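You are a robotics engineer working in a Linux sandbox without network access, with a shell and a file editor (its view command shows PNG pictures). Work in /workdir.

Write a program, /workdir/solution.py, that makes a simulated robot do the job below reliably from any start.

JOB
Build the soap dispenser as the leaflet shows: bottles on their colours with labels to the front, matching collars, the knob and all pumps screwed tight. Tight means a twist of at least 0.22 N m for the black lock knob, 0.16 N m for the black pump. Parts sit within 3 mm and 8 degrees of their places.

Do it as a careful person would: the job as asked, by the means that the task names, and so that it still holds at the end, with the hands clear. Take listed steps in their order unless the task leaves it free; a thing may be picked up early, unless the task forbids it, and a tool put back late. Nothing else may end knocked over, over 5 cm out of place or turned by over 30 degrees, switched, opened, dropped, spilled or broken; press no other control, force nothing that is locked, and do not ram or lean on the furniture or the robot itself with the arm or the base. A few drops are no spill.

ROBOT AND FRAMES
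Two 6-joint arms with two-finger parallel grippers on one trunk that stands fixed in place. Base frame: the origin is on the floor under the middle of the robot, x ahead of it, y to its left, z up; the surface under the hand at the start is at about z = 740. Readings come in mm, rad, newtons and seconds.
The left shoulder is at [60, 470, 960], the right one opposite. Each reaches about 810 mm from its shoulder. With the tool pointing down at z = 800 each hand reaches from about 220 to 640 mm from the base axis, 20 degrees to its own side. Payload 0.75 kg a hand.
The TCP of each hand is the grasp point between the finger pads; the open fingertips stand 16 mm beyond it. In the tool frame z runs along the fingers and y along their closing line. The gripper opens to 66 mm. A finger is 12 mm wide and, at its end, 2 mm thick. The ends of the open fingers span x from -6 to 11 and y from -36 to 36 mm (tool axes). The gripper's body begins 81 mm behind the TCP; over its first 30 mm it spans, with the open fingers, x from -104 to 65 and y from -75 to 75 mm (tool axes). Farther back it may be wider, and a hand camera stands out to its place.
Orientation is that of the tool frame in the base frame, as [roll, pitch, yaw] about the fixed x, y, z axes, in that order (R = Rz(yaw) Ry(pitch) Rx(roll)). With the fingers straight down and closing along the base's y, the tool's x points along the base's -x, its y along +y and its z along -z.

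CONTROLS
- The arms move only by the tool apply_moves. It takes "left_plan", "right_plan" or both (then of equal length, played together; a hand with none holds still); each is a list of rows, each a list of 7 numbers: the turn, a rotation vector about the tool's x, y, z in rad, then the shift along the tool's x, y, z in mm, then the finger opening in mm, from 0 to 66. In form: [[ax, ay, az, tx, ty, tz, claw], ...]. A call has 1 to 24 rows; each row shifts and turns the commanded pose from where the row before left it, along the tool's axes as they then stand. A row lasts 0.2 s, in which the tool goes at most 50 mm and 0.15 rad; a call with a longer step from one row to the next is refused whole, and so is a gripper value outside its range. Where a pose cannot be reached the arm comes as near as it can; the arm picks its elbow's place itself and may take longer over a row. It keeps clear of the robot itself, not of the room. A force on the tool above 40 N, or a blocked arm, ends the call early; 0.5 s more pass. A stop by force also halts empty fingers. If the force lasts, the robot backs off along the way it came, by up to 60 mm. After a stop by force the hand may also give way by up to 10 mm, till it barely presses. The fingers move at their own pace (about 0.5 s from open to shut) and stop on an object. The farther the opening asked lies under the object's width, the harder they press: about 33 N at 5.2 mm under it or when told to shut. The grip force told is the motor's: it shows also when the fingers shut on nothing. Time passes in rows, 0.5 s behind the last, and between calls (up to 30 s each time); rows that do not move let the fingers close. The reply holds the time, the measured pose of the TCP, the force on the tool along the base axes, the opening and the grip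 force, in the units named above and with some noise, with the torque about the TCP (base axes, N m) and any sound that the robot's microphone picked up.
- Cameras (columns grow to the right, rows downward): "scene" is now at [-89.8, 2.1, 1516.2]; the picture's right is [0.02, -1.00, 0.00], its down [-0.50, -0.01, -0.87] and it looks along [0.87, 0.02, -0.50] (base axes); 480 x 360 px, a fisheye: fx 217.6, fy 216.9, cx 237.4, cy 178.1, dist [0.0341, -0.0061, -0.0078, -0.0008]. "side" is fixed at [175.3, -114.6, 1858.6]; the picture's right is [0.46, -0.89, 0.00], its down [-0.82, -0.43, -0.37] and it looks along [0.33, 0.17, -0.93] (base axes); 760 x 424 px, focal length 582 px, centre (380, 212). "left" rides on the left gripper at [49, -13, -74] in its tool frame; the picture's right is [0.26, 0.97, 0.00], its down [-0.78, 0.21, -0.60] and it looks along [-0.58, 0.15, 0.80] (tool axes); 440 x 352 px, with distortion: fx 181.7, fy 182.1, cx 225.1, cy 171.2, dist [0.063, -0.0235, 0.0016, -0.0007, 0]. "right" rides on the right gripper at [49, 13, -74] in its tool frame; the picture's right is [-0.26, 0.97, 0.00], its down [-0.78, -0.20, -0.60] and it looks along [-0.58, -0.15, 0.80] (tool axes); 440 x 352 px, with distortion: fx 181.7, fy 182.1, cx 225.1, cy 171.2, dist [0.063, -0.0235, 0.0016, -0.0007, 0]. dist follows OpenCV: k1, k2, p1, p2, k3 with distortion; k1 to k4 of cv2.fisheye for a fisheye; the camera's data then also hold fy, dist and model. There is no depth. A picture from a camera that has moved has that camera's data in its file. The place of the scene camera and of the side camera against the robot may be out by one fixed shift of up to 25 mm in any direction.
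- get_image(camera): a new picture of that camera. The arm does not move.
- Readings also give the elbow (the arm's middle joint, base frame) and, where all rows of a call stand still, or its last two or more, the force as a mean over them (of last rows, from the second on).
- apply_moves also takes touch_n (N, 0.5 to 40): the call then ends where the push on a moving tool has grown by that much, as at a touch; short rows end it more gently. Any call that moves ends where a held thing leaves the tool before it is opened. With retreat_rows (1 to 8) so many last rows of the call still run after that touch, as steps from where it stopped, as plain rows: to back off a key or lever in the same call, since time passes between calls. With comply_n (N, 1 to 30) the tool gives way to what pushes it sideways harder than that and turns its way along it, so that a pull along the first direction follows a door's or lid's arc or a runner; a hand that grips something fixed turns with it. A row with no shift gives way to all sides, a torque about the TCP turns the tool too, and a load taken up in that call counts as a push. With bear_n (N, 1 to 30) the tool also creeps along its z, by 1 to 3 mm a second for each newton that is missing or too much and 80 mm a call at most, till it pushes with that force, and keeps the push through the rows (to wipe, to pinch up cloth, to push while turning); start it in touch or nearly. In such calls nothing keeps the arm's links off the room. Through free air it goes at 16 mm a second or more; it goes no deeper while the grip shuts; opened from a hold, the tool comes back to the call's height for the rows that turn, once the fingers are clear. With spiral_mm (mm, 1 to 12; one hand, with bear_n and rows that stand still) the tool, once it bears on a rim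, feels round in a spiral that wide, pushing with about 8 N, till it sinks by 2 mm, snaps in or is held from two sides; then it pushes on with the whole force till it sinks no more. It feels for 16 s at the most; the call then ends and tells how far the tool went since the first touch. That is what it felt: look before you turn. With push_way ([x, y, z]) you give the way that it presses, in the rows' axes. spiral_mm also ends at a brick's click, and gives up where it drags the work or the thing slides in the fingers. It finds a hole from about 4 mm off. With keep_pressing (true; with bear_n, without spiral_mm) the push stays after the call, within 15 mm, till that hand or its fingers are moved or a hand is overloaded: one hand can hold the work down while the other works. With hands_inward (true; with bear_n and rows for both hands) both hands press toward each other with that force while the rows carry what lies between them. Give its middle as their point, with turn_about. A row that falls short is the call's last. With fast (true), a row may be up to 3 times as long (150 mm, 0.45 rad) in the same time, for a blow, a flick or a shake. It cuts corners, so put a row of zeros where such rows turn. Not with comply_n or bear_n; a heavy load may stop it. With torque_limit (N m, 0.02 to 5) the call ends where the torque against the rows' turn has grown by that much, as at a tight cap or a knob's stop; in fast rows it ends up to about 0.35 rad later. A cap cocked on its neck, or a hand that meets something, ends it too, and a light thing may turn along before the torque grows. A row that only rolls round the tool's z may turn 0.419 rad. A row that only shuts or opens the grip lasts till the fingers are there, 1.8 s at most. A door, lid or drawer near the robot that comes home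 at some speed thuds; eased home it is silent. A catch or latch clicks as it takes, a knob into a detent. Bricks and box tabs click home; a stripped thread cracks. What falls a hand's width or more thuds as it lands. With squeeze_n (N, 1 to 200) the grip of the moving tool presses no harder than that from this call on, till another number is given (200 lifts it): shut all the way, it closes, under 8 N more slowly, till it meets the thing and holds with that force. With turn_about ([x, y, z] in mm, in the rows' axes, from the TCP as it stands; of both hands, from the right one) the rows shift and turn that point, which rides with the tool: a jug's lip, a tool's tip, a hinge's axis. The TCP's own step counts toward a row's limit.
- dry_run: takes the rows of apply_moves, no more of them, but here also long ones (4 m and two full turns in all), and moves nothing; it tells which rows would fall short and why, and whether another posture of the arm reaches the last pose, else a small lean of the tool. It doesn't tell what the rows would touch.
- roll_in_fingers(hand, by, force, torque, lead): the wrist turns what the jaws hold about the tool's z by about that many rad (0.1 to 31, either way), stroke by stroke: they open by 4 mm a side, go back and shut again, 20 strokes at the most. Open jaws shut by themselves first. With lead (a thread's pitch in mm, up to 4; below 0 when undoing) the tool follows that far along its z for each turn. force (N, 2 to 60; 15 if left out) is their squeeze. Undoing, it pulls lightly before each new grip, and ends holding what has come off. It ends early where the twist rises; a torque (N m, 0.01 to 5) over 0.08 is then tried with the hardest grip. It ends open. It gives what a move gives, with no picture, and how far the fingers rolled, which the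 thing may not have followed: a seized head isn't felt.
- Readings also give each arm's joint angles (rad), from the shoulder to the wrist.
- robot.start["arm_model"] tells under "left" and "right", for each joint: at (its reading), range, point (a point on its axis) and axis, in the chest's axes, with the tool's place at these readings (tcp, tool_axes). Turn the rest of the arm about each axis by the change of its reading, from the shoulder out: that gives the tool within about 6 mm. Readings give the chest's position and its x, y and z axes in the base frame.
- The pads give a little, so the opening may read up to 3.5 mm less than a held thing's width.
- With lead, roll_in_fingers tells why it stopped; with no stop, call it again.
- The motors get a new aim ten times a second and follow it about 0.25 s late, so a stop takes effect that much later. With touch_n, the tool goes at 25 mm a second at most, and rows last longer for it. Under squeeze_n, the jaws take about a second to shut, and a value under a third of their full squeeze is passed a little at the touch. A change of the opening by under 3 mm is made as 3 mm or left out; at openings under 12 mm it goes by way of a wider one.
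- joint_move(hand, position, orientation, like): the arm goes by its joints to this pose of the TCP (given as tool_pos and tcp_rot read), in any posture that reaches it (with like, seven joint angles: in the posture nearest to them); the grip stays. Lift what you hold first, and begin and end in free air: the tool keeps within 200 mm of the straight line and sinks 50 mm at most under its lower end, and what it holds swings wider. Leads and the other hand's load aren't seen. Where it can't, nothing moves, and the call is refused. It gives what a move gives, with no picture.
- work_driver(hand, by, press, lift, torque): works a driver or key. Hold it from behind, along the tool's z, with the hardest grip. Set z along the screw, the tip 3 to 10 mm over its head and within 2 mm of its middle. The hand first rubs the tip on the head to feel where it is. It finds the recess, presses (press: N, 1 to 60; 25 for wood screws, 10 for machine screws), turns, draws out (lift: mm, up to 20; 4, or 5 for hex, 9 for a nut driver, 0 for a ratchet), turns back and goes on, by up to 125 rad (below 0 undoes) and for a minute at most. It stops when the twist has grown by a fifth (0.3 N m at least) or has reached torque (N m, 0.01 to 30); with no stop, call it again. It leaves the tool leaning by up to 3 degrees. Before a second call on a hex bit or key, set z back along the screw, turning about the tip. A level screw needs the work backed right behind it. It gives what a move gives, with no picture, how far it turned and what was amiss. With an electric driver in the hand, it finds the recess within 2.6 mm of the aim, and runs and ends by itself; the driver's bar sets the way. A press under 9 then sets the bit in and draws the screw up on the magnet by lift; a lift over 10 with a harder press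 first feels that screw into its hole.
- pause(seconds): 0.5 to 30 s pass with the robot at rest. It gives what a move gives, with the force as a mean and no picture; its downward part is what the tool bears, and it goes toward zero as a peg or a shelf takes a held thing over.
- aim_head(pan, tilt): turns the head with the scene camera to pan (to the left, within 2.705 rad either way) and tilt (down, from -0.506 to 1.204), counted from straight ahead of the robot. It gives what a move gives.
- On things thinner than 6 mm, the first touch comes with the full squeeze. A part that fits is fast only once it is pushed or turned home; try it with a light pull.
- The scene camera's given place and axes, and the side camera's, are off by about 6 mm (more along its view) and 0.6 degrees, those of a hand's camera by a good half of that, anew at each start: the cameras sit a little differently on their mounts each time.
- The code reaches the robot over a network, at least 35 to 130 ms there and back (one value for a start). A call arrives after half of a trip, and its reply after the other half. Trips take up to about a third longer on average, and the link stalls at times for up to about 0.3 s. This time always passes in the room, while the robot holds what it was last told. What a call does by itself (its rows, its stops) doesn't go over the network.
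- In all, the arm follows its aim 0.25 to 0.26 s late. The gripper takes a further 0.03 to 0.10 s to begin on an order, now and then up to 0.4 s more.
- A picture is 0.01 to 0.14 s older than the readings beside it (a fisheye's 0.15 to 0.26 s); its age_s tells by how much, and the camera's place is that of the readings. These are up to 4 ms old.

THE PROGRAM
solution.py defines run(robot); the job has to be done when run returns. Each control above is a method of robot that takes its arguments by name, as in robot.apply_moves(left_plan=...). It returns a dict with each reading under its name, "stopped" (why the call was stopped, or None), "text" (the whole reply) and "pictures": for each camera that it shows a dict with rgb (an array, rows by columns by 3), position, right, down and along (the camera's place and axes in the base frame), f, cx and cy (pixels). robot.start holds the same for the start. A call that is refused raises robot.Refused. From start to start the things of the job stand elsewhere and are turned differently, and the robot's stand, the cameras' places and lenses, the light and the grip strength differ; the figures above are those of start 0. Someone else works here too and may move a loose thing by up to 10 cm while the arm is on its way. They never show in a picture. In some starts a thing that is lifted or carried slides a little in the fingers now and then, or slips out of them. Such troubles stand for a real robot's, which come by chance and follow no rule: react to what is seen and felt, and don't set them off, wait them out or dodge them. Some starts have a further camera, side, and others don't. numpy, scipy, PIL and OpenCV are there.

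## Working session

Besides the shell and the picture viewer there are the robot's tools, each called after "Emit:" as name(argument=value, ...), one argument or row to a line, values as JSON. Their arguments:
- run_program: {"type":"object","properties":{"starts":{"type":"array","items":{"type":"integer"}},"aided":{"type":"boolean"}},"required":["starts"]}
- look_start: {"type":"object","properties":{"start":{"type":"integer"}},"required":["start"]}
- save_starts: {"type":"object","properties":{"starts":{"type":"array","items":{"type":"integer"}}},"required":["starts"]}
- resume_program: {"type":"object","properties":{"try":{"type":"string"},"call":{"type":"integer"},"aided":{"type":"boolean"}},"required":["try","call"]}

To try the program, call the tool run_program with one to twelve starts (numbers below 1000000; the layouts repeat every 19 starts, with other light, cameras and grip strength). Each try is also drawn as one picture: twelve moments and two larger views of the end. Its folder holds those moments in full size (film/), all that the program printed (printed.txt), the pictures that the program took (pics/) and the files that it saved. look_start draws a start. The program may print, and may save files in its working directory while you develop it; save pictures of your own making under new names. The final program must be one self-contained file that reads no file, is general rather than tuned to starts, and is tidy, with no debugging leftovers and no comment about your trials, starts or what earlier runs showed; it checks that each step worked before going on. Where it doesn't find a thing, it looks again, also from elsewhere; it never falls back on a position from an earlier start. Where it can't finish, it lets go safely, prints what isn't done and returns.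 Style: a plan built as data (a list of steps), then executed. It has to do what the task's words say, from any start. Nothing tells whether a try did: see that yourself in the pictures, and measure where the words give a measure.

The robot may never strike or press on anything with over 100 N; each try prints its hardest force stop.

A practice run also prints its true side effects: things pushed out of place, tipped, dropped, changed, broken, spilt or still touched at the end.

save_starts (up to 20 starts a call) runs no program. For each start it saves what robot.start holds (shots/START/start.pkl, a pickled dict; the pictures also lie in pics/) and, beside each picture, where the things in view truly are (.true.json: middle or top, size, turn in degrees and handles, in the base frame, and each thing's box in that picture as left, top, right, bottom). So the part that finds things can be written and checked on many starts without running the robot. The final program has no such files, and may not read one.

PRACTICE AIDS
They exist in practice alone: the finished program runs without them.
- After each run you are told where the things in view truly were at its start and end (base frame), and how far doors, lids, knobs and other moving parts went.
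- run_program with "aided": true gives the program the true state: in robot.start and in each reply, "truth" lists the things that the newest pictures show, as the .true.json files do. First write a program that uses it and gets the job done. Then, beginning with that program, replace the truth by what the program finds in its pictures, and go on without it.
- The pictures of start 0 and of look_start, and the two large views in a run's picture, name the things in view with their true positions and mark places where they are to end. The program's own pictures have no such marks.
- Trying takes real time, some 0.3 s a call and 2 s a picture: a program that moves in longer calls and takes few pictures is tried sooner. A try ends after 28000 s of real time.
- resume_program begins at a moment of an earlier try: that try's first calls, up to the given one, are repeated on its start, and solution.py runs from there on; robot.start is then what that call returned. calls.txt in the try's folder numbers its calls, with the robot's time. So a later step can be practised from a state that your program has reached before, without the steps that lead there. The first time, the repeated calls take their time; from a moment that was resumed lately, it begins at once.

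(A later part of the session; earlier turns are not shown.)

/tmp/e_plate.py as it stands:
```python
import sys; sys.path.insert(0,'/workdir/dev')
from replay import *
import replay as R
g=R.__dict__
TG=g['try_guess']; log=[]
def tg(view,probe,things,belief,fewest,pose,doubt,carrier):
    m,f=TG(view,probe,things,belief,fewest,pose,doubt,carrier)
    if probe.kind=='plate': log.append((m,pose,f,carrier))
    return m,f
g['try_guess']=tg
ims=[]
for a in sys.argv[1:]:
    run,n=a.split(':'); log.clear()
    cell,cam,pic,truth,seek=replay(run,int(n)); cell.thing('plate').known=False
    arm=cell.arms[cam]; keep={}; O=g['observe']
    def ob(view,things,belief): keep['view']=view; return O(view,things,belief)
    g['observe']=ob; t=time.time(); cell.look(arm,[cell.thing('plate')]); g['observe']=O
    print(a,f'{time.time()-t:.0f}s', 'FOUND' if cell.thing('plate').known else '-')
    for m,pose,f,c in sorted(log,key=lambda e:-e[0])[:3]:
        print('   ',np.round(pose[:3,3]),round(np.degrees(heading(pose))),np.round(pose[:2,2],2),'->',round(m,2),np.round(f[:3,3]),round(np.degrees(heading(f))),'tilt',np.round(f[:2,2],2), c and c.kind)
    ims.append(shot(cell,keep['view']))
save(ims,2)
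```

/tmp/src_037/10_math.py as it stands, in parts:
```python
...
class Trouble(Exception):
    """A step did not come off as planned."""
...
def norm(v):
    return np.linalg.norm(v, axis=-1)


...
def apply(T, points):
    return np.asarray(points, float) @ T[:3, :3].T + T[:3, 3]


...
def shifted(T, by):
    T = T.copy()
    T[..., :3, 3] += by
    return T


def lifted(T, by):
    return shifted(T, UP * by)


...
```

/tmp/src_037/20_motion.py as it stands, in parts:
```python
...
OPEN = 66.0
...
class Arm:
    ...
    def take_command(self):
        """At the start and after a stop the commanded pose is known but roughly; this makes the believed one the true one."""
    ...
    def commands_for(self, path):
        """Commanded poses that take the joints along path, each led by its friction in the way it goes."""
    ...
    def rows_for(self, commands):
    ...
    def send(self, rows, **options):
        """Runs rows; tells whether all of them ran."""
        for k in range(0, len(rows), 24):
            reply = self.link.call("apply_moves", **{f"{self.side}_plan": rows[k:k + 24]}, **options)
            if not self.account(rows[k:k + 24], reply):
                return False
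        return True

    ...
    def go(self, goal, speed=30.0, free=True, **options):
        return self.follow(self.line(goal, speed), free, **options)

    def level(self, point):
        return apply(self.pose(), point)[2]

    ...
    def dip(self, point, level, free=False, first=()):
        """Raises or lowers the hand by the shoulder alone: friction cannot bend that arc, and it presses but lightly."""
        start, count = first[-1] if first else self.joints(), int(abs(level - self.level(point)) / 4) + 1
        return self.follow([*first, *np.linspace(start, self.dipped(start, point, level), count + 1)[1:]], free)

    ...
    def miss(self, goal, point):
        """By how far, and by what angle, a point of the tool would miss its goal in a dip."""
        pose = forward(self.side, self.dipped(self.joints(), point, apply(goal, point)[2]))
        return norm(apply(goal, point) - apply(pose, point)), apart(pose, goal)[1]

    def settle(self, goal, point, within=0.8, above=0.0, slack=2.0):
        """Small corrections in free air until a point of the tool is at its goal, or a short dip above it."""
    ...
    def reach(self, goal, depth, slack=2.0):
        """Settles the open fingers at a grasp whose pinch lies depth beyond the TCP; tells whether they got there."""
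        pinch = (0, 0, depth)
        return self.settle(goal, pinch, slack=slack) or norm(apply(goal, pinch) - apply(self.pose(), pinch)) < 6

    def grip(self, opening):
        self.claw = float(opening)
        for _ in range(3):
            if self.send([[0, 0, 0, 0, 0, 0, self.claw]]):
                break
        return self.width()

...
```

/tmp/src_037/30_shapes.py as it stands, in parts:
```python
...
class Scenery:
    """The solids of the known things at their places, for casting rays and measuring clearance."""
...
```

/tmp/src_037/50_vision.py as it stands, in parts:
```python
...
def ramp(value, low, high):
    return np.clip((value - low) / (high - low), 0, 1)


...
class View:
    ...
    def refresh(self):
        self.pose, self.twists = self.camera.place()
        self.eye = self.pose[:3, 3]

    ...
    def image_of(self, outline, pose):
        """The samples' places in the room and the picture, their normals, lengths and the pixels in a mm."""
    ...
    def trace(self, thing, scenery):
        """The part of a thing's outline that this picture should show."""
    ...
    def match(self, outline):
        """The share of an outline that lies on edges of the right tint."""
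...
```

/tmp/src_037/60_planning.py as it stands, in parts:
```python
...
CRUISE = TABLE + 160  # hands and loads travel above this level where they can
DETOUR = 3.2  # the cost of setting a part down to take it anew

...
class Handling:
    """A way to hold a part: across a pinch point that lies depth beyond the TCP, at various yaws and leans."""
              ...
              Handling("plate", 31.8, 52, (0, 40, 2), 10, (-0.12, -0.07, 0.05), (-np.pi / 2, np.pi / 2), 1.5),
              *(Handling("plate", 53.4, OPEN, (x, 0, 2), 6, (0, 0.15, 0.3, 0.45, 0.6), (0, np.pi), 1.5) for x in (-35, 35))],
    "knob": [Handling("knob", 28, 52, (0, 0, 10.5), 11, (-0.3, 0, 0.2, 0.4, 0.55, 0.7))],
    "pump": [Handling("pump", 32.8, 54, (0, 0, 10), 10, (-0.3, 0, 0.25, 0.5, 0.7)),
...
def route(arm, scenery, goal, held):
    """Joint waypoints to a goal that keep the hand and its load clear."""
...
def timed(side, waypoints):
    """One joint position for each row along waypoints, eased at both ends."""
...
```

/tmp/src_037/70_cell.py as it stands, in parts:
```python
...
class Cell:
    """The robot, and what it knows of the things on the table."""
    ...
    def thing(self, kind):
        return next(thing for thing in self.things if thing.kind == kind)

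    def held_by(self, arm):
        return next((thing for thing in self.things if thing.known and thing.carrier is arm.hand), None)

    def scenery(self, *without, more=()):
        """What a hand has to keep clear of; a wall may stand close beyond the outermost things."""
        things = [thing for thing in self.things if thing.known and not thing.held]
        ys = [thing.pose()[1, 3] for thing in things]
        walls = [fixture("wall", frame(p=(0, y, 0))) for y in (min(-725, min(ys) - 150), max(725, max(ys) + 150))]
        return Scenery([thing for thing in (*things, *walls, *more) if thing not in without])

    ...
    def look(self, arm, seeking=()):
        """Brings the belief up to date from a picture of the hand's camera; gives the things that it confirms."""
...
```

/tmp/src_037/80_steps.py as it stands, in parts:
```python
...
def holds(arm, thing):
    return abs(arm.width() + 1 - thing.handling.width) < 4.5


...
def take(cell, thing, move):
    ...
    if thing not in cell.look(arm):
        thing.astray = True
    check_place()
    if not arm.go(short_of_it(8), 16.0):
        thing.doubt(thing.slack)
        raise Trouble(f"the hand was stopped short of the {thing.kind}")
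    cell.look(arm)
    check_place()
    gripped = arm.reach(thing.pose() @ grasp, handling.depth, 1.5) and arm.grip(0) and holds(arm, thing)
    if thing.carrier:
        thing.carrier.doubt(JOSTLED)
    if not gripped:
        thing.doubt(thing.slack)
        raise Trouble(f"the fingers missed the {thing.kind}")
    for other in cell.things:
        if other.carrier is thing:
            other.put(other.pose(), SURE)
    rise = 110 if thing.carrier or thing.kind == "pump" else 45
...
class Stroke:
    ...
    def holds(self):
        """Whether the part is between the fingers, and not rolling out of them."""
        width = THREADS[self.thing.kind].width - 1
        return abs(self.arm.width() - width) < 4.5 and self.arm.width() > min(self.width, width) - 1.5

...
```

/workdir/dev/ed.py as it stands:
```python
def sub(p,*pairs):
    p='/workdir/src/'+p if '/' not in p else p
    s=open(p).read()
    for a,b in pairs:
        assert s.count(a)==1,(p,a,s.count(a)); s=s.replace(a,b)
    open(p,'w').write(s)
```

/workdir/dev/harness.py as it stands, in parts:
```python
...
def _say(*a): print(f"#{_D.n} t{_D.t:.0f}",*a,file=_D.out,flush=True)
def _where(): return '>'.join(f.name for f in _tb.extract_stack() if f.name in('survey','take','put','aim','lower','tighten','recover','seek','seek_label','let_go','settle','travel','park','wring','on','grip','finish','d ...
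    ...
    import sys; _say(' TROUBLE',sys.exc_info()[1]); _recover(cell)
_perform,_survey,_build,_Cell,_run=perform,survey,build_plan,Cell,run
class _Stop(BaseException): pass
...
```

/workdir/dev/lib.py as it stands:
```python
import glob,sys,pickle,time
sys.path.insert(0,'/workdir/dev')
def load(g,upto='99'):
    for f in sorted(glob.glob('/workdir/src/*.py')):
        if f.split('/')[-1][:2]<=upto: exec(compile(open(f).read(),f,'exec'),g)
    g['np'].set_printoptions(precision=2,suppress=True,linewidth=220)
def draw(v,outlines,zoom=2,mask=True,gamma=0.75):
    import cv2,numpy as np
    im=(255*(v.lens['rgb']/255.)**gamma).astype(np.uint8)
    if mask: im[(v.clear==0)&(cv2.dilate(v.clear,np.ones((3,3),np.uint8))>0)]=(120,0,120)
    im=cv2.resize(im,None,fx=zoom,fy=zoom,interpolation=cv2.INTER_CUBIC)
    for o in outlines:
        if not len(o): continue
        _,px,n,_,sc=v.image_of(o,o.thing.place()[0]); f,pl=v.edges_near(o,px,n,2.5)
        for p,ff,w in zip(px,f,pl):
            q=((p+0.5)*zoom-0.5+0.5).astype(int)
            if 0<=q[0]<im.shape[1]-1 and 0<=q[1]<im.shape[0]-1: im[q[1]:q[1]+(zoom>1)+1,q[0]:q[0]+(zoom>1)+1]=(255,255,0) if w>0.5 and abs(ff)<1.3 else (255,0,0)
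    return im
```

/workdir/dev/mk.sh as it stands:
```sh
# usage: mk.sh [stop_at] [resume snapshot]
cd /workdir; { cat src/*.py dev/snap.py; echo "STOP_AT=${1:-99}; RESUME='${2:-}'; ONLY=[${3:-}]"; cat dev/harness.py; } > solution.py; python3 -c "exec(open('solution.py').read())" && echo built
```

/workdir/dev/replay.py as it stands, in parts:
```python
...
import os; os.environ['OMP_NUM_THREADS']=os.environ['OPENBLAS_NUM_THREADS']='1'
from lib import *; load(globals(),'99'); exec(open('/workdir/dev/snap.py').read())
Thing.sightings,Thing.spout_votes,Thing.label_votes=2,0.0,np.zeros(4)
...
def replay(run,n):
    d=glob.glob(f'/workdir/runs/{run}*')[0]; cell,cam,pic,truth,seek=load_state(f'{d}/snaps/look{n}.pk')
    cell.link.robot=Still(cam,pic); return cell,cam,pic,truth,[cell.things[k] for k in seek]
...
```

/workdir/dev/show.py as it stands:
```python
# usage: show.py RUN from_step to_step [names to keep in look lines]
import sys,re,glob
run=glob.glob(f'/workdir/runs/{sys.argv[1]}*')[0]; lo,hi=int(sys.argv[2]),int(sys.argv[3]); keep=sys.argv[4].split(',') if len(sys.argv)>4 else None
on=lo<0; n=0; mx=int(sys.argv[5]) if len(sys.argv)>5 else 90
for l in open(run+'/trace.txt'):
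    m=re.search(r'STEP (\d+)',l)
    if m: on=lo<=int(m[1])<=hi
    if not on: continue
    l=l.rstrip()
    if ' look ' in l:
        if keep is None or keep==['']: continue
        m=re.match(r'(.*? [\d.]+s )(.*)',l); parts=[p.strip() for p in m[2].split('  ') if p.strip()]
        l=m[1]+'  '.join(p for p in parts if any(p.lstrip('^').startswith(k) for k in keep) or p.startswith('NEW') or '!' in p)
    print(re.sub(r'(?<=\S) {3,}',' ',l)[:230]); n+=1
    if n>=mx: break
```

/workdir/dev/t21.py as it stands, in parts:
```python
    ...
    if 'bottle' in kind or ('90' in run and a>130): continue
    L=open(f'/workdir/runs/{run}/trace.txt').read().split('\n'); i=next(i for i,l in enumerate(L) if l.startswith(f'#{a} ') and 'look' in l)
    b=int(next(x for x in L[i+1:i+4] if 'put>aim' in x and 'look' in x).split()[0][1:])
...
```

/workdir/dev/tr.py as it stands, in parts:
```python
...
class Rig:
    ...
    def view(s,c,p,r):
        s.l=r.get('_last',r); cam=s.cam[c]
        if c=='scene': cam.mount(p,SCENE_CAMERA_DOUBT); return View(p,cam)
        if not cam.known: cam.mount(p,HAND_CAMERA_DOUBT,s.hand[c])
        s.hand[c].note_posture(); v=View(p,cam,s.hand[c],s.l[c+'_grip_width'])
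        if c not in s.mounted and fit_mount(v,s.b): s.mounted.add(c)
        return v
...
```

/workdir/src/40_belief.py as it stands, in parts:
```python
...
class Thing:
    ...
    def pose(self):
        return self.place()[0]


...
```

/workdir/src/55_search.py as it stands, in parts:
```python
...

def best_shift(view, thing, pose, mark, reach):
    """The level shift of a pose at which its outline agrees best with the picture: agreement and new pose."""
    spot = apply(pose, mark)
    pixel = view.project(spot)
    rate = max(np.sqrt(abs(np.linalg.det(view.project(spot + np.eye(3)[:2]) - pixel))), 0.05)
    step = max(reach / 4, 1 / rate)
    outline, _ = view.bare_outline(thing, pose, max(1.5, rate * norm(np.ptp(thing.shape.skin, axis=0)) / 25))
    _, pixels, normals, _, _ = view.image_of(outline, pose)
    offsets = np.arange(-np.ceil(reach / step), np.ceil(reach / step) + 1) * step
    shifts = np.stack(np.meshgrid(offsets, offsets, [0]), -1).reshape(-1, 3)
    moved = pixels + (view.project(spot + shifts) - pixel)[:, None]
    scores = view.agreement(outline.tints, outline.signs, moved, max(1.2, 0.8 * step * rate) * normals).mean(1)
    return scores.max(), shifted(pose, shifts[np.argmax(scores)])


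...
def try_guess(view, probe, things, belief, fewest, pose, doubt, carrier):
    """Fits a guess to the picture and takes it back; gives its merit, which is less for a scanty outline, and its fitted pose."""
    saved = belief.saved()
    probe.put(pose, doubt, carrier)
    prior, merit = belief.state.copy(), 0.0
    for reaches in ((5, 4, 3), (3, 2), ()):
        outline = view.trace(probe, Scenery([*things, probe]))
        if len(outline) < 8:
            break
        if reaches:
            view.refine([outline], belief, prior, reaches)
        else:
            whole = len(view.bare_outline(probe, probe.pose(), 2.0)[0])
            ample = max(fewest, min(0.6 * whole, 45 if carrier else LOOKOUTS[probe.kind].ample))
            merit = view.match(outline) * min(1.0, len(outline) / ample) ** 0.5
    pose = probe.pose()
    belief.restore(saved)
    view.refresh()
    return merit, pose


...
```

```bash
cd /workdir/dev; cat > /tmp/e_breadth.py <<'EOF'
import sys; sys.path.insert(0,'/workdir/dev')
from replay import *
import replay as R, re, collections
g=R.__dict__
out=collections.defaultdict(list)
for d in sorted(glob.glob('/workdir/runs/03[67]_*'))[int(sys.argv[1])::2]:
    for l in open(d+'/trace.txt'):
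        if 'NEW' in l and not ('316' in d and int(l.split()[0][1:])>130):
            n=int(l.split()[0][1:]); names=l.split('NEW')[1].split('  ')[0].split()
            # use the next snapshot's belief with this look's picture
            run=os.path.basename(d)
            cell,cam,pic,truth,seek=replay(run,n); arm=cell.arms[cam]
            known={t for t in cell.things if t.found}
            keep={}; O=g['observe']
            def ob(view,things,belief): keep['view']=view; return O(view,things,belief)
            g['observe']=ob; cell.look(arm,seek); g['observe']=O
            v=keep['view']; v.refresh()
            for t in cell.things:
                if t.found and t not in known and len(t.shape.edges):
                    o=v.trace(t,Scenery(cell.things))
                    if len(o)<8: continue
                    nn=v.image_of(o,t.pose())[2]; out[t.kind.split()[-1]].append(round(np.linalg.eigvalsh(nn.T@nn/len(nn))[0],2))
for k,v in out.items(): print(k,len(v),[float(x) for x in sorted(v)[:8]])
EOF
(timeout 500 python3 /tmp/e_breadth.py 0 > /tmp/b0.txt 2>&1 &  timeout 500 python3 /tmp/e_breadth.py 1 > /tmp/b1.txt 2>&1; wait); cat /tmp/b0.txt /tmp/b1.txt
```

```text
pump 45 [0.24, 0.27, 0.27, 0.27, 0.28, 0.28, 0.28, 0.29]
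knob 12 [0.31, 0.34, 0.34, 0.39, 0.42, 0.44, 0.44, 0.44]
plate 12 [0.35, 0.37, 0.41, 0.41, 0.41, 0.42, 0.42, 0.42]
collar 37 [0.25, 0.34, 0.34, 0.35, 0.35, 0.36, 0.36, 0.36]
pump 47 [0.21, 0.23, 0.24, 0.24, 0.26, 0.27, 0.27, 0.27]
plate 12 [0.36, 0.37, 0.4, 0.4, 0.4, 0.4, 0.41, 0.42]
collar 43 [0.19, 0.26, 0.34, 0.35, 0.36, 0.36, 0.36, 0.36]
knob 12 [0.35, 0.39, 0.39, 0.41, 0.42, 0.44, 0.44, 0.45]
bottle 2 [0.48, 0.48]
```

```bash
cd /workdir/dev; python3 - <<'EOF'
from ed import sub
sub('55_search.py',('''def best_shift(view''','''def breadth(normals):
    """1 for an outline that runs in many directions, down to 0 for a sliver, which any straight edge would match."""
    return ramp(np.linalg.eigvalsh(normals.T @ normals)[0] / max(len(normals), 1), 0.07, 0.17)


def best_shift(view'''),
('''    return scores.max(), shifted(pose''','''    return scores.max() * breadth(normals), shifted(pose'''),
('''            merit = view.match(outline) * min(1.0, len(outline) / ample) ** 0.5
''','''            merit = view.match(outline) * min(1.0, len(outline) / ample) ** 0.5
            merit *= 1.0 if carrier else breadth(view.image_of(outline, probe.pose())[2])
'''))
EOF
python3 /tmp/e_plate.py 037_start316:137 037_start316:139 037_start316:142 037_start316:148 037_start316:154 037_start316:156
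```

```text
037_start316:137 25s FOUND
    [344.  53. 750.] -90 [-0.   -0.08] -> 0.7 [346.  57. 750.] -93 tilt [0.15 0.  ] None
    [353.  59. 740.] -98 [0. 0.] -> 0.55 [350.  61. 740.] -93 tilt [ 0. -0.] None
    [347.  47. 754.] -98 [0. 0.] -> 0.43 [344.  51. 754.] -95 tilt [ 0. -0.] None
037_start316:139 25s FOUND
    [346.  59. 753.] -98 [ 0.19 -0.02] -> 0.77 [346.  57. 752.] -94 tilt [ 0.21 -0.01] None
    [347.  53. 750.] -98 [-0.01 -0.08] -> 0.53 [346.  53. 753.] -95 tilt [ 0.13 -0.06] None
    [347.  59. 740.] -98 [0. 0.] -> 0.37 [345.  63. 740.] -97 tilt [0. 0.] None
037_start316:142 24s -
    [328.  59. 750.] -98 [0.01 0.08] -> 0.46 [332.  60. 749.] -99 tilt [0.04 0.08] None
    [356.  53. 740.] -90 [0. 0.] -> 0.38 [356.  51. 740.] -87 tilt [0. 0.] None
    [299. -28. 753.] -90 [ 0.19 -0.  ] -> 0.38 [299. -23. 755.] -90 tilt [ 0.24 -0.03] None
037_start316:148 23s FOUND
    [344.  53. 750.] -90 [-0.   -0.08] -> 0.71 [346.  55. 750.] -93 tilt [ 0.15 -0.01] None
    [547. -85. 753.] -8 [0.02 0.19] -> 0.42 [547. -88. 753.] -4 tilt [0.02 0.08] None
    [540. -88. 750.] 0 [0.08 0.  ] -> 0.35 [544. -88. 750.] -1 tilt [ 0.07 -0.02] None
037_start316:154 23s -
    [207. 297. 747.] -90 [-0.25  0.  ] -> 0.49 [209. 298. 747.] -91 tilt [-0.24 -0.  ] None
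    [212. 316. 740.] -90 [0. 0.] -> 0.46 [209. 314. 740.] -91 tilt [-0.  0.] None
    [212. 284. 740.] -90 [0. 0.] -> 0.42 [209. 285. 740.] -91 tilt [-0.  0.] None
037_start316:156 25s -
    [540.  -6. 750.] 0 [0.08 0.  ] -> 0.46 [544.  -5. 751.] -4 tilt [0.06 0.01] None
    [547.  -6. 754.] 0 [0. 0.] -> 0.43 [549.  -6. 754.] -2 tilt [ 0. -0.] None
    [547.  11. 753.] -15 [0.05 0.18] -> 0.35 [543.  10. 752.] -13 tilt [0.08 0.12] None
```

```bash
cd /workdir/dev; python3 - <<'EOF'
from ed import sub
sub('60_planning.py',('''              *(Handling("plate", 53.4, OPEN, (x, 0, 2), 6, (0, 0.15, 0.3, 0.45, 0.6), (0, np.pi), 1.5) for x in (-35, 35))],
''','''              Handling("plate", 31.8, 52, (0, 36, 2), FLUSH, (0, 0.15, 0.3, 0.45), (-np.pi / 2, np.pi / 2), 4.0),
              *(Handling("plate", 53.4, OPEN, (x, 0, 2), depth, (0, 0.15, 0.3, 0.45, 0.6), (0, np.pi), cost)
                for x in (-35, 35) for depth, cost in ((6, 1.5), (11, 3.0), (FLUSH, 4.0)))],
'''),
('''DETOUR = 3.2''','''FLUSH = 16.0  # the depth of a grip with the very fingertips, which are set down on the table for it
DETOUR = 3.2'''))
sub('20_motion.py',('''        pinch = (0, 0, depth)
        return self.settle(goal, pinch, slack=slack) or norm(apply(goal, pinch) - apply(self.pose(), pinch)) < 6
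''','''        pinch = (0, 0, depth)
        if self.settle(goal, pinch, slack=slack):
            return True
        if self.level(pinch) > apply(goal, pinch)[2] + 4 and self.miss(goal, pinch)[0] < 6:
            self.dip(pinch, apply(goal, pinch)[2])
        return norm(apply(goal, pinch) - apply(self.pose(), pinch)) < 6
'''))
sub('80_steps.py',('''    gripped = arm.reach(thing.pose() @ grasp, handling.depth, 1.5) and arm.grip(0) and holds(arm, thing)
''','''    reached = arm.reach(thing.pose() @ grasp, handling.depth, 1.5)
    if reached and handling.depth == FLUSH:
        arm.dip((0, 0, FLUSH), arm.level((0, 0, FLUSH)) - 7)
    gripped = reached and arm.grip(0) and holds(arm, thing)
'''))
sub('/workdir/dev/harness.py',('''_perform,_survey''','''_move=Cell.move
def _dropping(s,arm,goal):
    held=s.held_by(arm)
    if held and DROP and 'put' in _where():
        share,aside=DROP.pop(0); arm.take_command()
        if aside is not None: goal=shifted(arm.pose(),aside)
        path=timed(arm.side,route(arm,s.scenery(),goal,held)); rows=arm.rows_for(arm.commands_for(path)); k=max(1,int(share*len(rows)))
        rows=rows[:k]+[r[:6]+[min(66,held.handling.width+8)] for r in rows[k:k+2]]+[[0,0,0,0,0,0,min(66,held.handling.width+8)]]*2
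        arm.send(rows); _say(' DROPPED',held.kind,held.pose()[:3,3].round()); arm.go(lifted(arm.pose(),10)); arm.grip(0)
        raise Trouble('forced drop')
    _move(s,arm,goal)
Cell.move=_dropping
_perform,_survey'''))
sub('/workdir/dev/mk.sh',('ONLY=[${3:-}]','ONLY=[${3:-}]; DROP=[${4:-}]'))
EOF
cd /workdir; grep -n "STEP 3" runs/037_start316/trace.txt; sed -n 115,119p runs/037_start316/calls.txt | cut -c1-120; bash dev/mk.sh 4 /workdir/runs/037_start316/snaps/step3.pk
```

```text
76:#117 t229 STEP 3 lay the lock plate over the necks
115 227.4 s apply_moves
116 229.0 s apply_moves
117 229.0 s get_image
118 233.9 s apply_moves
119 239.5 s apply_moves
built
```

Emit:
resume_program(
  try="037_start316",
  call=117,
  aided=true,
)

```text
start 316: the program ran to its end; ended at 323 s after 51 calls; force stops 0; side effects: none; picture: runs/038_start316/film.png
truly, at the start (base frame, mm): dispenser stand middle [490.0, -27.0, 804.0], turned -91.0 degrees; orange shampoo bottle middle [582.0, 419.0, 803.0], turned -86.0 degrees; green conditioner bottle middle [569.0, 165.0, 803.0], turned -122.0 degrees; blue shower gel bottle middle [520.0, 316.0, 803.0], turned -41.0 degrees; lock plate middle [324.0, 52.0, 756.0], turned -88.0 degrees; orange collar middle [319.0, 244.0, 744.0], turned -105.0 degrees; green collar middle [285.0, 340.0, 744.0], turned -86.0 degrees; blue collar middle [429.0, 220.0, 744.0], turned 78.0 degrees; black lock knob middle [304.0, -136.0, 749.0], turned -16.0 degrees; black pump middle [637.0, -264.0, 823.0], turned -127.0 degrees; black pump middle [603.0, -331.0, 823.0], turned -111.0 degrees; black pump middle [531.0, -460.0, 754.0], turned -131.0 degrees; oak plate rest middle [303.0, 51.0, 747.0], turned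 -88.0 degrees
truly, at the end (base frame, mm): dispenser stand middle [490.0, -27.0, 804.0], turned -91.0 degrees; orange shampoo bottle middle [475.0, 59.0, 813.0], turned -92.0 degrees; green conditioner bottle middle [473.0, -27.0, 813.0], turned -93.0 degrees; blue shower gel bottle middle [470.0, -112.0, 813.0], turned -93.0 degrees; lock plate middle [495.0, -28.0, 852.0], turned -92.0 degrees; orange collar middle [319.0, 244.0, 744.0], turned -105.0 degrees; green collar middle [285.0, 340.0, 744.0], turned -86.0 degrees; blue collar middle [429.0, 220.0, 744.0], turned 78.0 degrees; black lock knob middle [304.0, -136.0, 749.0], turned -16.0 degrees; black pump middle [637.0, -264.0, 823.0], turned -127.0 degrees; black pump middle [603.0, -331.0, 823.0], turned -111.0 degrees; black pump middle [531.0, -460.0, 754.0], turned -131.0 degrees; oak plate rest middle [304.0, 49.0, 747.0], turned -86.0 degrees; leaflet middle [770.0, 120.0, 873.0], turned -93.0 degrees; oak pump rack middle [611.0, -334.0, 794.0], turned -117.0 degrees
While trying to lay the lock plate over the necks: the right arm was stopped on its way.
```

```bash
cd /workdir; python3 dev/show.py 038_start316 3 3 plat 200 | cut -c1-170
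```

```text
#117 t0 STEP 3 lay the lock plate over the necks
#117 t0  plan plate right h0 cost 2.3 lean 0.55
#121 t240 look r take 0.3s plat 0.70/293 (5,-4,-0|-1)
#123 t243 look r take 0.7s plat 0.51/175 (5,-4,-0|-1)
#128 t247 settle [5] True off 0.8 11mrad z -0.2 q3 1.06
#129 t248 grip [1] 0 -> 31.3 F(-3,-10,2) grip 32.6
#131 t250 look r take 0.3s ^plat 0.79/113 (4,-4,-1|-0)
#131 t250  plan plate right h0 cost 0.4 lean 0.55
#132 t252 >> put>travel stopped in row 5 (right hand): the held thing left the tool; the commanded pose is now the measured one
#132 t252  TROUBLE the right arm was stopped on its way
#134 t254 grip [1] 24.0 -> 24.1 F(4,12,-1) grip 0.0
#138 t260 look r seek 24.7s NEW plat rack 1.00/9  plat 0.71/204 (4,-4,-2|-0 t9:10)
#140 t288 look r seek 0.3s plat 0.86/200 (4,-5,-2|-0 t9:10)
#140 t288  plan plate left h4 cost 4.6 lean 0.45
#143 t297 look l take 0.2s plat 0.77/248 (4,-5,-1|-0 t9:10)
#145 t299 look l take 0.3s plat 0.66/216 (4,-5,-1|-1 t10:10)
#147 t301 settle [2] True off 0.6 5mrad z -1.3 q3 1.79
#148 t303 grip [1] 0 -> 53.4 F(-1,1,0) grip 32.5
#150 t304 look l take 0.8s ^plat 0.63/181 (5,-4,-1|-1 t10:11)
#150 t304  plan plate left h4 cost 0.3 lean 0.44
#152 t308 look l put 0.3s ^plat 0.78/195 (4,-6,0|-1)
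#154 t310 settle [2] True off 1.6 6mrad z 8.5 q3 0.87
#155 t310 look l put>aim 0.3s ^plat 0.77/195 (4,-5,-1|-0)
#158 t313 settle [3] True off 0.5 1mrad z 13.6 q3 0.85
#159 t314 dip True (-0.0,-0.2,0.1) asked 2.5 Fz -1.5
#160 t315 dip False (-0.7,0.1,-7.4) asked -8.0 Fz -1.0
#160 t315 lower [2] True (-0.7,0.1,-7.4) F(-8,6,-1) w 53.4
#161 t316 dip False (-0.7,0.1,-8.5) asked -8.0 Fz -0.9
#161 t316 lower [1] True (-0.7,0.1,-8.5) F(-10,8,-1) w 53.4
#164 t319 look l put 0.8s ^plat 0.63/131 (5,-5,0|-0)
#166 t322 grip [1] 66.0 -> 66.1 F(-4,4,-1) grip 0.0
#168 t323 look l put>confirm 0.2s plat 0.76/155 (5,-5,1|-0)
#168 t323 put [18] off (0.4,1.1,1.0) turn (-0.1,-0.0,-0.2)
```

```bash
cd /workdir; for s in 309 305 313 312 307; do grep -H "STEP [0346] \|STEP 9 " runs/037_start$s/trace.txt | cut -c1-60; done; bash dev/mk.sh 4 /workdir/runs/037_start309/snaps/step3.pk "" "(1.0,(90,-230,20))"
```

```text
runs/037_start309/trace.txt:#32 t120 STEP 0 stand the blue b
runs/037_start309/trace.txt:#117 t214 STEP 3 lay the lock pl
runs/037_start309/trace.txt:#142 t247 STEP 4 set the lock kn
runs/037_start309/trace.txt:#264 t415 STEP 6 put the blue co
runs/037_start309/trace.txt:#339 t505 STEP 9 set a pump into
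runs/037_start305/trace.txt:#23 t76 STEP 0 stand the orange 
runs/037_start305/trace.txt:#133 t233 STEP 3 lay the lock pl
runs/037_start305/trace.txt:#160 t271 STEP 4 set the lock kn
runs/037_start305/trace.txt:#296 t471 STEP 6 put the orange 
runs/037_start305/trace.txt:#418 t641 STEP 9 set a pump into
runs/037_start313/trace.txt:#28 t110 STEP 0 stand the orange
runs/037_start313/trace.txt:#133 t240 STEP 3 lay the lock pl
runs/037_start313/trace.txt:#158 t275 STEP 4 set the lock kn
runs/037_start313/trace.txt:#266 t434 STEP 6 put the orange 
runs/037_start313/trace.txt:#355 t544 STEP 9 set a pump into
runs/037_start312/trace.txt:#53 t166 STEP 0 stand the blue b
runs/037_start312/trace.txt:#128 t263 STEP 3 lay the lock pl
runs/037_start312/trace.txt:#157 t300 STEP 4 set the lock kn
runs/037_start312/trace.txt:#251 t431 STEP 6 put the blue co
runs/037_start312/trace.txt:#330 t528 STEP 9 set a pump into
runs/037_start307/trace.txt:#38 t140 STEP 0 stand the blue b
runs/037_start307/trace.txt:#143 t276 STEP 3 lay the lock pl
runs/037_start307/trace.txt:#174 t315 STEP 4 set the lock kn
runs/037_start307/trace.txt:#282 t470 STEP 6 put the blue co
runs/037_start307/trace.txt:#407 t639 STEP 9 set a pump into
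built
```

Emit:
resume_program(
  try="037_start309",
  call=117,
  aided=true,
)

```text
start 309: the program ran to its end; ended at 298 s after 49 calls; force stops 0; side effects: none; picture: runs/039_start309/film.png
truly, at the start (base frame, mm): dispenser stand middle [443.0, -40.0, 804.0], turned -99.0 degrees; orange shampoo bottle middle [435.0, 316.0, 803.0], turned -90.0 degrees; green conditioner bottle middle [496.0, 149.0, 803.0], turned -96.0 degrees; blue shower gel bottle middle [541.0, 297.0, 803.0], turned -161.0 degrees; lock plate middle [279.0, -54.0, 756.0], turned -80.0 degrees; orange collar middle [280.0, 238.0, 744.0], turned -89.0 degrees; green collar middle [340.0, 311.0, 744.0], turned -59.0 degrees; blue collar middle [340.0, 137.0, 744.0], turned -96.0 degrees; black lock knob middle [297.0, -276.0, 749.0], turned 171.0 degrees; black pump middle [553.0, -316.0, 823.0], turned -109.0 degrees; black pump middle [540.0, -390.0, 823.0], turned -93.0 degrees; black pump middle [523.0, -535.0, 754.0], turned 40.0 degrees; oak plate rest middle [258.0, -58.0, 747.0], turned -80.0 degrees; leaflet middle [692.0, -12.0, 873.0], turned -97.0 degrees; oak pump rack middle [549.0, -390.0, 794.0], turned -99.0 degrees
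truly, at the end (base frame, mm): dispenser stand middle [443.0, -40.0, 804.0], turned -99.0 degrees; orange shampoo bottle middle [439.0, 48.0, 813.0], turned -99.0 degrees; green conditioner bottle middle [425.0, -36.0, 813.0], turned -99.0 degrees; blue shower gel bottle middle [413.0, -122.0, 813.0], turned -100.0 degrees; lock plate middle [448.0, -40.0, 852.0], turned -99.0 degrees; orange collar middle [280.0, 238.0, 744.0], turned -89.0 degrees; green collar middle [340.0, 311.0, 744.0], turned -59.0 degrees; blue collar middle [340.0, 137.0, 744.0], turned -96.0 degrees; black lock knob middle [297.0, -276.0, 749.0], turned 171.0 degrees; black pump middle [553.0, -316.0, 823.0], turned -109.0 degrees; black pump middle [540.0, -390.0, 823.0], turned -93.0 degrees; black pump middle [523.0, -535.0, 754.0], turned 40.0 degrees; oak plate rest middle [257.0, -58.0, 747.0], turned -80.0 degrees; leaflet middle [692.0, -12.0, 873.0], turned -97.0 degrees; oak pump rack middle [549.0, -390.0, 794.0], turned -99.0 degrees
While trying to lay the lock plate over the necks: forced drop.
```

```bash
cd /workdir; python3 dev/show.py 039_start309 3 3 plat 200 | cut -c1-170 | grep -v " dip "
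```

```text
#117 t0 STEP 3 lay the lock plate over the necks
#117 t0  plan plate right h0 cost 1.3 lean 0.30
#120 t224 look r take 0.3s plat 0.78/255 (6,-4,-0|-1)
#122 t226 look r take 0.2s plat 0.82/143 (6,-4,-0|-1)
#123 t227 settle [1] True off 0.4 4mrad z -0.8 q3 1.67
#124 t228 grip [1] 0 -> 31.3 F(-0,-0,3) grip 26.9
#126 t230 look r take 0.2s ^plat 0.83/90 (7,-4,-1|-1)
#126 t230  plan plate right h0 cost 0.2 lean 0.31
#127 t235 >> put>travel heard: thud
#127 t235  DROPPED plate [ 350. -295.  818.]
#129 t237 grip [1] 0 -> 0.0 F(2,2,-3) grip 19.3
#129 t237  TROUBLE forced drop
#131 t238 grip [1] 24.0 -> 24.0 F(1,0,-2) grip 0.1
#134 t242 look r seek 23.4s NEW plat rack 0.98/130 (4,-6,0|-1)  plat 0.99/200 (5,-4,-0|-1)
#136 t268 look r seek 0.3s plat 1.00/261 (5,-4,-0|-0)
#136 t268  plan plate right h8 cost 4.5 lean 0.00
#138 t271 look r take 0.2s plat 0.93/255 (5,-4,-0|-0)
#140 t273 look r take 0.2s plat 0.79/230 (5,-4,-0|-0)
#142 t275 settle [2] True off 0.4 2mrad z 0.1 q3 2.19
#144 t277 grip [1] 0 -> 53.4 F(-2,-2,14) grip 26.9
#146 t279 look r take 0.3s ^plat 0.69/203 (5,-4,-0|-0)
#146 t279  plan plate right h8 cost 0.0 lean -0.01
#148 t282 look r put 0.7s ^plat 0.73/203 (7,-5,-1|-1)
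#149 t284 settle [1] True off 1.8 7mrad z 8.7 q3 1.00
#150 t284 look r put>aim 0.2s ^plat 0.72/201 (6,-5,-1|-1)
#156 t289 settle [6] False off 1.4 18mrad z 6.5 q3 1.00
#157 t290 lower [1] True (0.2,0.1,-3.4) F(-7,-7,-2) w 53.4
#160 t292 lower [3] True (0.4,0.4,-6.5) F(-4,-4,-1) w 53.4
#162 t294 look r put 1.2s ^plat 0.57/154 (6,-4,-1|-1)
#164 t297 grip [1] 66.0 -> 66.0 F(3,3,-0) grip 0.1
#166 t298 look r put>confirm 0.3s plat 0.68/160 (6,-5,-1|-0)
#166 t298 put [20] off (-0.3,0.6,-0.1) turn (-0.2,0.4,0.1)
```

```bash
cd /workdir; bash dev/mk.sh 4 /workdir/runs/037_start309/snaps/step3.pk "" "(0.97,None)"
```

```text
built
```

Emit:
resume_program(
  try="037_start309",
  call=117,
  aided=true,
)

```text
start 309: the program ran to its end; ended at 878 s after 74 calls; force stops 0; side effects: none; picture: runs/040_start309/film.png
truly, at the start (base frame, mm): dispenser stand middle [443.0, -40.0, 804.0], turned -99.0 degrees; orange shampoo bottle middle [435.0, 316.0, 803.0], turned -90.0 degrees; green conditioner bottle middle [496.0, 149.0, 803.0], turned -96.0 degrees; blue shower gel bottle middle [541.0, 297.0, 803.0], turned -161.0 degrees; lock plate middle [279.0, -54.0, 756.0], turned -80.0 degrees; orange collar middle [280.0, 238.0, 744.0], turned -89.0 degrees; green collar middle [340.0, 311.0, 744.0], turned -59.0 degrees; blue collar middle [340.0, 137.0, 744.0], turned -96.0 degrees; black lock knob middle [297.0, -276.0, 749.0], turned 171.0 degrees; black pump middle [553.0, -316.0, 823.0], turned -109.0 degrees; black pump middle [540.0, -390.0, 823.0], turned -93.0 degrees; black pump middle [523.0, -535.0, 754.0], turned 40.0 degrees; oak plate rest middle [258.0, -58.0, 747.0], turned -80.0 degrees; leaflet middle [692.0,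 -12.0, 873.0], turned -97.0 degrees; oak pump rack middle [549.0, -390.0, 794.0], turned -99.0 degrees
truly, at the end (base frame, mm): dispenser stand middle [443.0, -40.0, 804.0], turned -99.0 degrees; orange shampoo bottle middle [439.0, 47.0, 813.0], turned -99.0 degrees; green conditioner bottle middle [426.0, -37.0, 813.0], turned -100.0 degrees; blue shower gel bottle middle [413.0, -121.0, 813.0], turned -100.0 degrees; lock plate middle [447.0, -40.0, 852.0], turned -99.0 degrees; orange collar middle [280.0, 238.0, 744.0], turned -89.0 degrees; green collar middle [340.0, 311.0, 744.0], turned -59.0 degrees; blue collar middle [340.0, 137.0, 744.0], turned -96.0 degrees; black lock knob middle [297.0, -276.0, 749.0], turned 171.0 degrees; black pump middle [553.0, -316.0, 823.0], turned -109.0 degrees; black pump middle [540.0, -390.0, 823.0], turned -93.0 degrees; black pump middle [523.0, -535.0, 754.0], turned 40.0 degrees; leaflet middle [692.0, -12.0, 873.0], turned -97.0 degrees; oak plate rest middle [258.0, -59.0, 747.0], turned -80.0 degrees; oak pump rack middle [549.0, -390.0, 794.0], turned -99.0 degrees
While trying to lay the lock plate over the necks: forced drop.
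```

```bash
cd /workdir; python3 dev/show.py 040_start309 3 3 plat 200 | cut -c1-170 | grep -v " dip "; bash dev/mk.sh 4 /workdir/runs/037_start309/snaps/step3.pk "" "(0.6,None)"
```

```text
#117 t0 STEP 3 lay the lock plate over the necks
#117 t0  plan plate right h0 cost 1.3 lean 0.30
#120 t224 look r take 0.2s plat 0.74/255 (6,-4,-0|-1)
#122 t226 look r take 0.3s plat 0.81/142 (6,-4,-0|-1)
#124 t228 settle [2] True off 0.2 9mrad z -0.1 q3 1.67
#125 t229 grip [1] 0 -> 31.3 F(2,5,3) grip 26.7
#127 t230 look r take 0.3s ^plat 0.84/93 (6,-4,-1|-0)
#127 t230  plan plate right h0 cost 0.2 lean 0.31
#128 t234  DROPPED plate [434. -41. 891.]
#130 t236 grip [1] 0 -> 0.0 F(-3,-4,-4) grip 20.4
#130 t236  TROUBLE forced drop
#132 t238 grip [1] 24.0 -> 24.0 F(-6,-8,-3) grip 0.1
#135 t242 look r seek 26.2s 
#137 t271 look r seek 23.6s 
#139 t298 look r seek 24.3s 
#141 t326 look r seek 25.2s 
#143 t353 look r seek 24.6s 
#145 t380 look r seek 23.9s 
#147 t407 look r seek 16.6s 
#149 t426 look r seek 24.4s 
#151 t453 look r seek 15.9s 
#153 t472 look r seek 23.8s 
#155 t499 look r seek 22.3s 
builtTraceback (most recent call last):
  File "/workdir/dev/show.py", line 12, in <module>
    m=re.match(r'(.*? [\d.]+s )(.*)',l); parts=[p.strip() for p in m[2].split('  ') if p.strip()]
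                                                                   ~^^^
TypeError: 'NoneType' object is not subscriptable
```

Emit:
resume_program(
  try="037_start309",
  call=117,
  aided=true,
)

```text
start 309: the program ran to its end; ended at 536 s after 202 calls; force stops 0; side effects: none; picture: runs/041_start309/film.png
truly, at the start (base frame, mm): dispenser stand middle [443.0, -40.0, 804.0], turned -99.0 degrees; orange shampoo bottle middle [435.0, 316.0, 803.0], turned -90.0 degrees; green conditioner bottle middle [496.0, 149.0, 803.0], turned -96.0 degrees; blue shower gel bottle middle [541.0, 297.0, 803.0], turned -161.0 degrees; lock plate middle [279.0, -54.0, 756.0], turned -80.0 degrees; orange collar middle [280.0, 238.0, 744.0], turned -89.0 degrees; green collar middle [340.0, 311.0, 744.0], turned -59.0 degrees; blue collar middle [340.0, 137.0, 744.0], turned -96.0 degrees; black lock knob middle [297.0, -276.0, 749.0], turned 171.0 degrees; black pump middle [553.0, -316.0, 823.0], turned -109.0 degrees; black pump middle [540.0, -390.0, 823.0], turned -93.0 degrees; black pump middle [523.0, -535.0, 754.0], turned 40.0 degrees; oak plate rest middle [258.0, -58.0, 747.0], turned -80.0 degrees; leaflet middle [692.0, -12.0, 873.0], turned -97.0 degrees; oak pump rack middle [549.0, -390.0, 794.0], turned -99.0 degrees
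truly, at the end (base frame, mm): dispenser stand middle [443.0, -40.0, 804.0], turned -99.0 degrees; orange shampoo bottle middle [440.0, 47.0, 813.0], turned -100.0 degrees; green conditioner bottle middle [426.0, -37.0, 813.0], turned -99.0 degrees; blue shower gel bottle middle [412.0, -120.0, 813.0], turned -99.0 degrees; lock plate middle [446.0, -41.0, 852.0], turned -99.0 degrees; orange collar middle [280.0, 238.0, 744.0], turned -89.0 degrees; green collar middle [340.0, 311.0, 744.0], turned -59.0 degrees; blue collar middle [340.0, 137.0, 744.0], turned -96.0 degrees; black lock knob middle [297.0, -276.0, 749.0], turned 171.0 degrees; black pump middle [553.0, -316.0, 823.0], turned -109.0 degrees; black pump middle [540.0, -390.0, 823.0], turned -93.0 degrees; black pump middle [523.0, -535.0, 754.0], turned 40.0 degrees; leaflet middle [692.0, -12.0, 873.0], turned -97.0 degrees; oak plate rest middle [229.0, -56.0, 747.0], turned -94.0 degrees; oak pump rack middle [549.0, -390.0, 794.0], turned -99.0 degrees
While trying to lay the lock plate over the necks: forced drop.
While trying to lay the lock plate over the necks: the plate has shifted in the fingers.
While trying to lay the lock plate over the necks: the plate is not as it was seen.
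While trying to lay the lock plate over the necks: the fingers missed the plate.
While trying to lay the lock plate over the necks: the plate is not seen in the fingers.
While trying to lay the lock plate over the necks: the plate does not go all the way down.
```

```bash
cd /workdir; python3 dev/show.py 041_start309 3 3 plat 200 | cut -c1-170 | grep -v " dip "
```

```text
#117 t0 STEP 3 lay the lock plate over the necks
#117 t0  plan plate right h0 cost 1.3 lean 0.30
#120 t224 look r take 0.3s plat 0.75/255 (6,-4,-0|-1)
#122 t226 look r take 0.2s plat 0.79/141 (6,-4,-0|-1)
#124 t228 settle [2] True off 0.4 9mrad z 0.6 q3 1.67
#125 t229 grip [1] 0 -> 31.3 F(1,2,1) grip 26.7
#127 t231 look r take 0.2s ^plat 0.85/93 (7,-4,-1|-0)
#127 t231  plan plate right h0 cost 0.2 lean 0.31
#128 t234 >> put>travel heard: thud
#128 t234  DROPPED plate [407. -38. 923.]
#130 t235 grip [1] 0 -> 0.0 F(5,6,-0) grip 20.3
#130 t235  TROUBLE forced drop
#132 t237 grip [1] 24.0 -> 24.0 F(-2,-2,-1) grip 0.0
#135 t240 look r seek 23.2s NEW plat orbo 0.80/95 (7,-5,-0|-0)  plat 1.00/193 (5,-5,2|-1 t5:6)
#137 t268 look r seek 1.0s plat 1.00/246 (6,-5,-0|-0 t6:6)
#137 t268  plan plate right h8 cost 6.0 lean 0.00
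#139 t271 look r take 0.3s plat 0.94/243 (6,-5,0|-0 t6:6)
#141 t274 look r take 0.2s plat 0.79/225 (6,-5,1|-0 t6:6)
#143 t275 settle [2] True off 0.8 6mrad z 0.2 q3 1.53
#145 t278 grip [1] 0 -> 53.4 F(-0,1,10) grip 27.0
#147 t279 look r take 0.3s ^plat 0.79/197 (6,-4,1|-1 t6:5)
#147 t279  plan plate right h8 cost 0.0 lean -0.01
#149 t282 look r put 0.6s ^plat 0.74/201 (8,-5,-1|-0)
#150 t284 settle [1] True off 1.5 7mrad z 8.7 q3 1.01
#151 t284 look r put>aim 0.5s ^plat 0.74/199 (7,-5,-1|-1)
#154 t287 settle [3] True off 0.2 4mrad z 6.3 q3 1.02
#156 t289 lower [2] True (-0.6,-1.2,-5.5) F(-5,-5,4) w 53.4
#191 t334 lower [35] False (-1.9,1.7,1.0) F(-5,-8,11) w 53.3
#193 t336 settle [1] True off 1.7 2mrad z 5.3 q3 1.05
#194 t336 look r put>aim 0.8s ^plat 0.75/197 (7,-4,-2|0 t18:17)
#194 t336  TROUBLE the plate has shifted in the fingers
#196 t339 look r recover>recover 0.4s ^plat 0.85/208 (7,-5,-1|0 t17:18)
#198 t340 look r recover>recover 0.4s ^plat 0.85/207 (8,-4,-1|0 t17:17)
#198 t340  plan plate right h8 cost 6.8 lean -0.30 via [283. -59.]
#200 t344 look r put 0.4s ^plat 0.79/213 (7,-2,1|-0)
#203 t347 look r put 0.2s ^plat 0.80/212 (6,-2,-0|0)
#205 t350 grip [1] 66.0 -> 66.0 F(1,2,0) grip 0.0
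#207 t351 look r put>confirm 1.1s plat 0.53/253 (6,-4,5|-1 t0:11)
#207 t351 put [9] off (2.1,-0.2,0.0) turn (0.0,0.0,-1.2)
#207 t351  plan plate right h0 cost 1.7 lean 0.55
#209 t356 look r take 10.1s plat! 0.33/237 (6,-4,5|-1 t0:11)
#209 t356  TROUBLE the plate is not as it was seen
#211 t368 grip [1] 52 -> 52.0 F(1,0,-0) grip 0.0
#214 t373 look r seek 0.2s NEW plat rack 0.94/152  plat 0.56/180 (6,-4,5|-1 t0:11)
#216 t376 look r seek 0.3s plat 0.74/264 (6,-4,5|-1 t0:11)
#216 t376  plan plate right h1 cost 3.2 lean -0.12
#218 t380 look r take 0.1s plat 0.64/203 (6,-4,5|-1 t0:11)
#220 t382 look r take 0.6s plat 0.51/146 (6,-4,5|-1 t0:11)
#223 t384 settle [3] True off 0.5 6mrad z 0.4 q3 1.54
#224 t386 grip [1] 0 -> 0.0 F(3,4,0) grip 19.6
#224 t386  TROUBLE the fingers missed the plate
#226 t387 grip [1] 24.0 -> 24.0 F(2,3,-0) grip 0.0
#227 t389  plan plate right h3 cost 3.4 lean 0.15
#229 t394 look r take 1.8s plat 0.55/201 (3,-4,6|-3 t0:10)
#231 t398 look r take 0.8s plat 0.38/235 (3,-4,6|-3 t0:10)
#233 t400 settle [2] True off 0.5 9mrad z 0.2 q3 1.62
#234 t402 grip [1] 0 -> 53.0 F(-1,-2,1) grip 27.1
#236 t403 look r take 1.3s ^plat! 0.23/194 (5,-8,5|-4 t0:9)
#236 t403  TROUBLE the plate is not seen in the fingers
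#238 t407 look r recover>recover 1.7s NEW plat orbo 0.24/25 (7,-5,-0|-0)  ^plat 0.56/202 (7,-5,5|0 t4:9)
#240 t410 look r recover>recover 1.0s ^plat 0.55/202 (7,-4,5|0 t5:9)
#240 t410  plan plate right h3 cost 0.6 lean 0.18
#242 t413 look r put 1.4s ^plat 0.51/206 (8,-7,4|-1 t1:5)
#244 t417 look r put>look_from_behind 1.1s ^plat 0.54/210 (7,-4,4|-0 t1:5)
#246 t421 settle [1] True off 0.2 3mrad z 9.5 q3 0.81
#247 t421 look r put>aim 1.4s ^plat 0.52/223 (6,-6,2|-0 t1:5)
#249 t424 settle [2] True off 0.0 7mrad z 8.1 q3 0.81
#263 t441 lower [14] True (0.3,2.8,-5.4) F(0,1,5) w 52.0
#272 t453 lower [9] True (2.0,-2.1,-3.7) F(-6,-9,6) w 51.8
#275 t456 look r put 1.3s ^plat! 0.12/128 (10,-4,-4|3 t1:11)
#275 t456  TROUBLE the plate does not go all the way down
#277 t459 look r recover>recover 1.5s ^plat! 0.24/203 (11,-5,-4|3 t2:10)
#279 t461 look r recover>recover 1.3s ^plat! 0.25/211 (11,-4,-4|3 t2:10)
#279 t461  plan plate right h3 cost 2.7 lean 0.16
#279 t461  plan plate right h3 cost 0.2 lean 0.16
#283 t469 grip [1] 66.0 -> 65.8 F(-1,-2,0) grip 0.1
#286 t474 look r seek 20.8s NEW plat rack 0.97/152  plat 0.70/175 (5,-6,2|0 t9:9)
#288 t498 look r seek 0.2s plat 0.90/264 (6,-4,-0|0 t8:9)
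#288 t498  plan plate left h5 cost 5.2 lean 0.45
#291 t508 look l take 0.2s plat 0.87/241 (6,-4,-0|0 t9:9)
#293 t510 look l take 0.2s plat 0.72/206 (6,-4,-0|0 t9:9)
#296 t513 settle [3] True off 0.8 9mrad z -2.0 q3 1.43
#298 t515 grip [1] 0 -> 53.4 F(-2,3,10) grip 27.4
#300 t517 look l take 0.2s ^plat 0.72/187 (8,-3,-1|-0 t10:10)
#300 t517  plan plate left h5 cost 0.0 lean 0.45
#302 t520 look l put 0.6s ^plat 0.88/189 (7,-5,1|-0)
#304 t523 settle [2] True off 2.7 4mrad z 9.5 q3 0.95
#305 t523 look l put>aim 0.5s ^plat 0.83/188 (6,-5,-0|-1)
#310 t527 settle [5] True off 0.2 12mrad z 10.5 q3 0.95
#312 t529 lower [2] True (-0.1,0.7,-8.8) F(-2,2,1) w 53.4
#313 t530 lower [1] True (0.1,0.9,-8.2) F(2,-2,1) w 53.4
#315 t532 look l put 1.0s ^plat 0.53/123 (8,-4,0|-1)
#317 t534 grip [1] 66.0 -> 66.0 F(7,-6,-2) grip 0.1
#319 t536 look l put>confirm 0.3s plat 0.69/150 (7,-5,-0|-1)
#319 t536 put [19] off (0.3,0.0,0.8) turn (-0.0,-0.2,-0.3)
```

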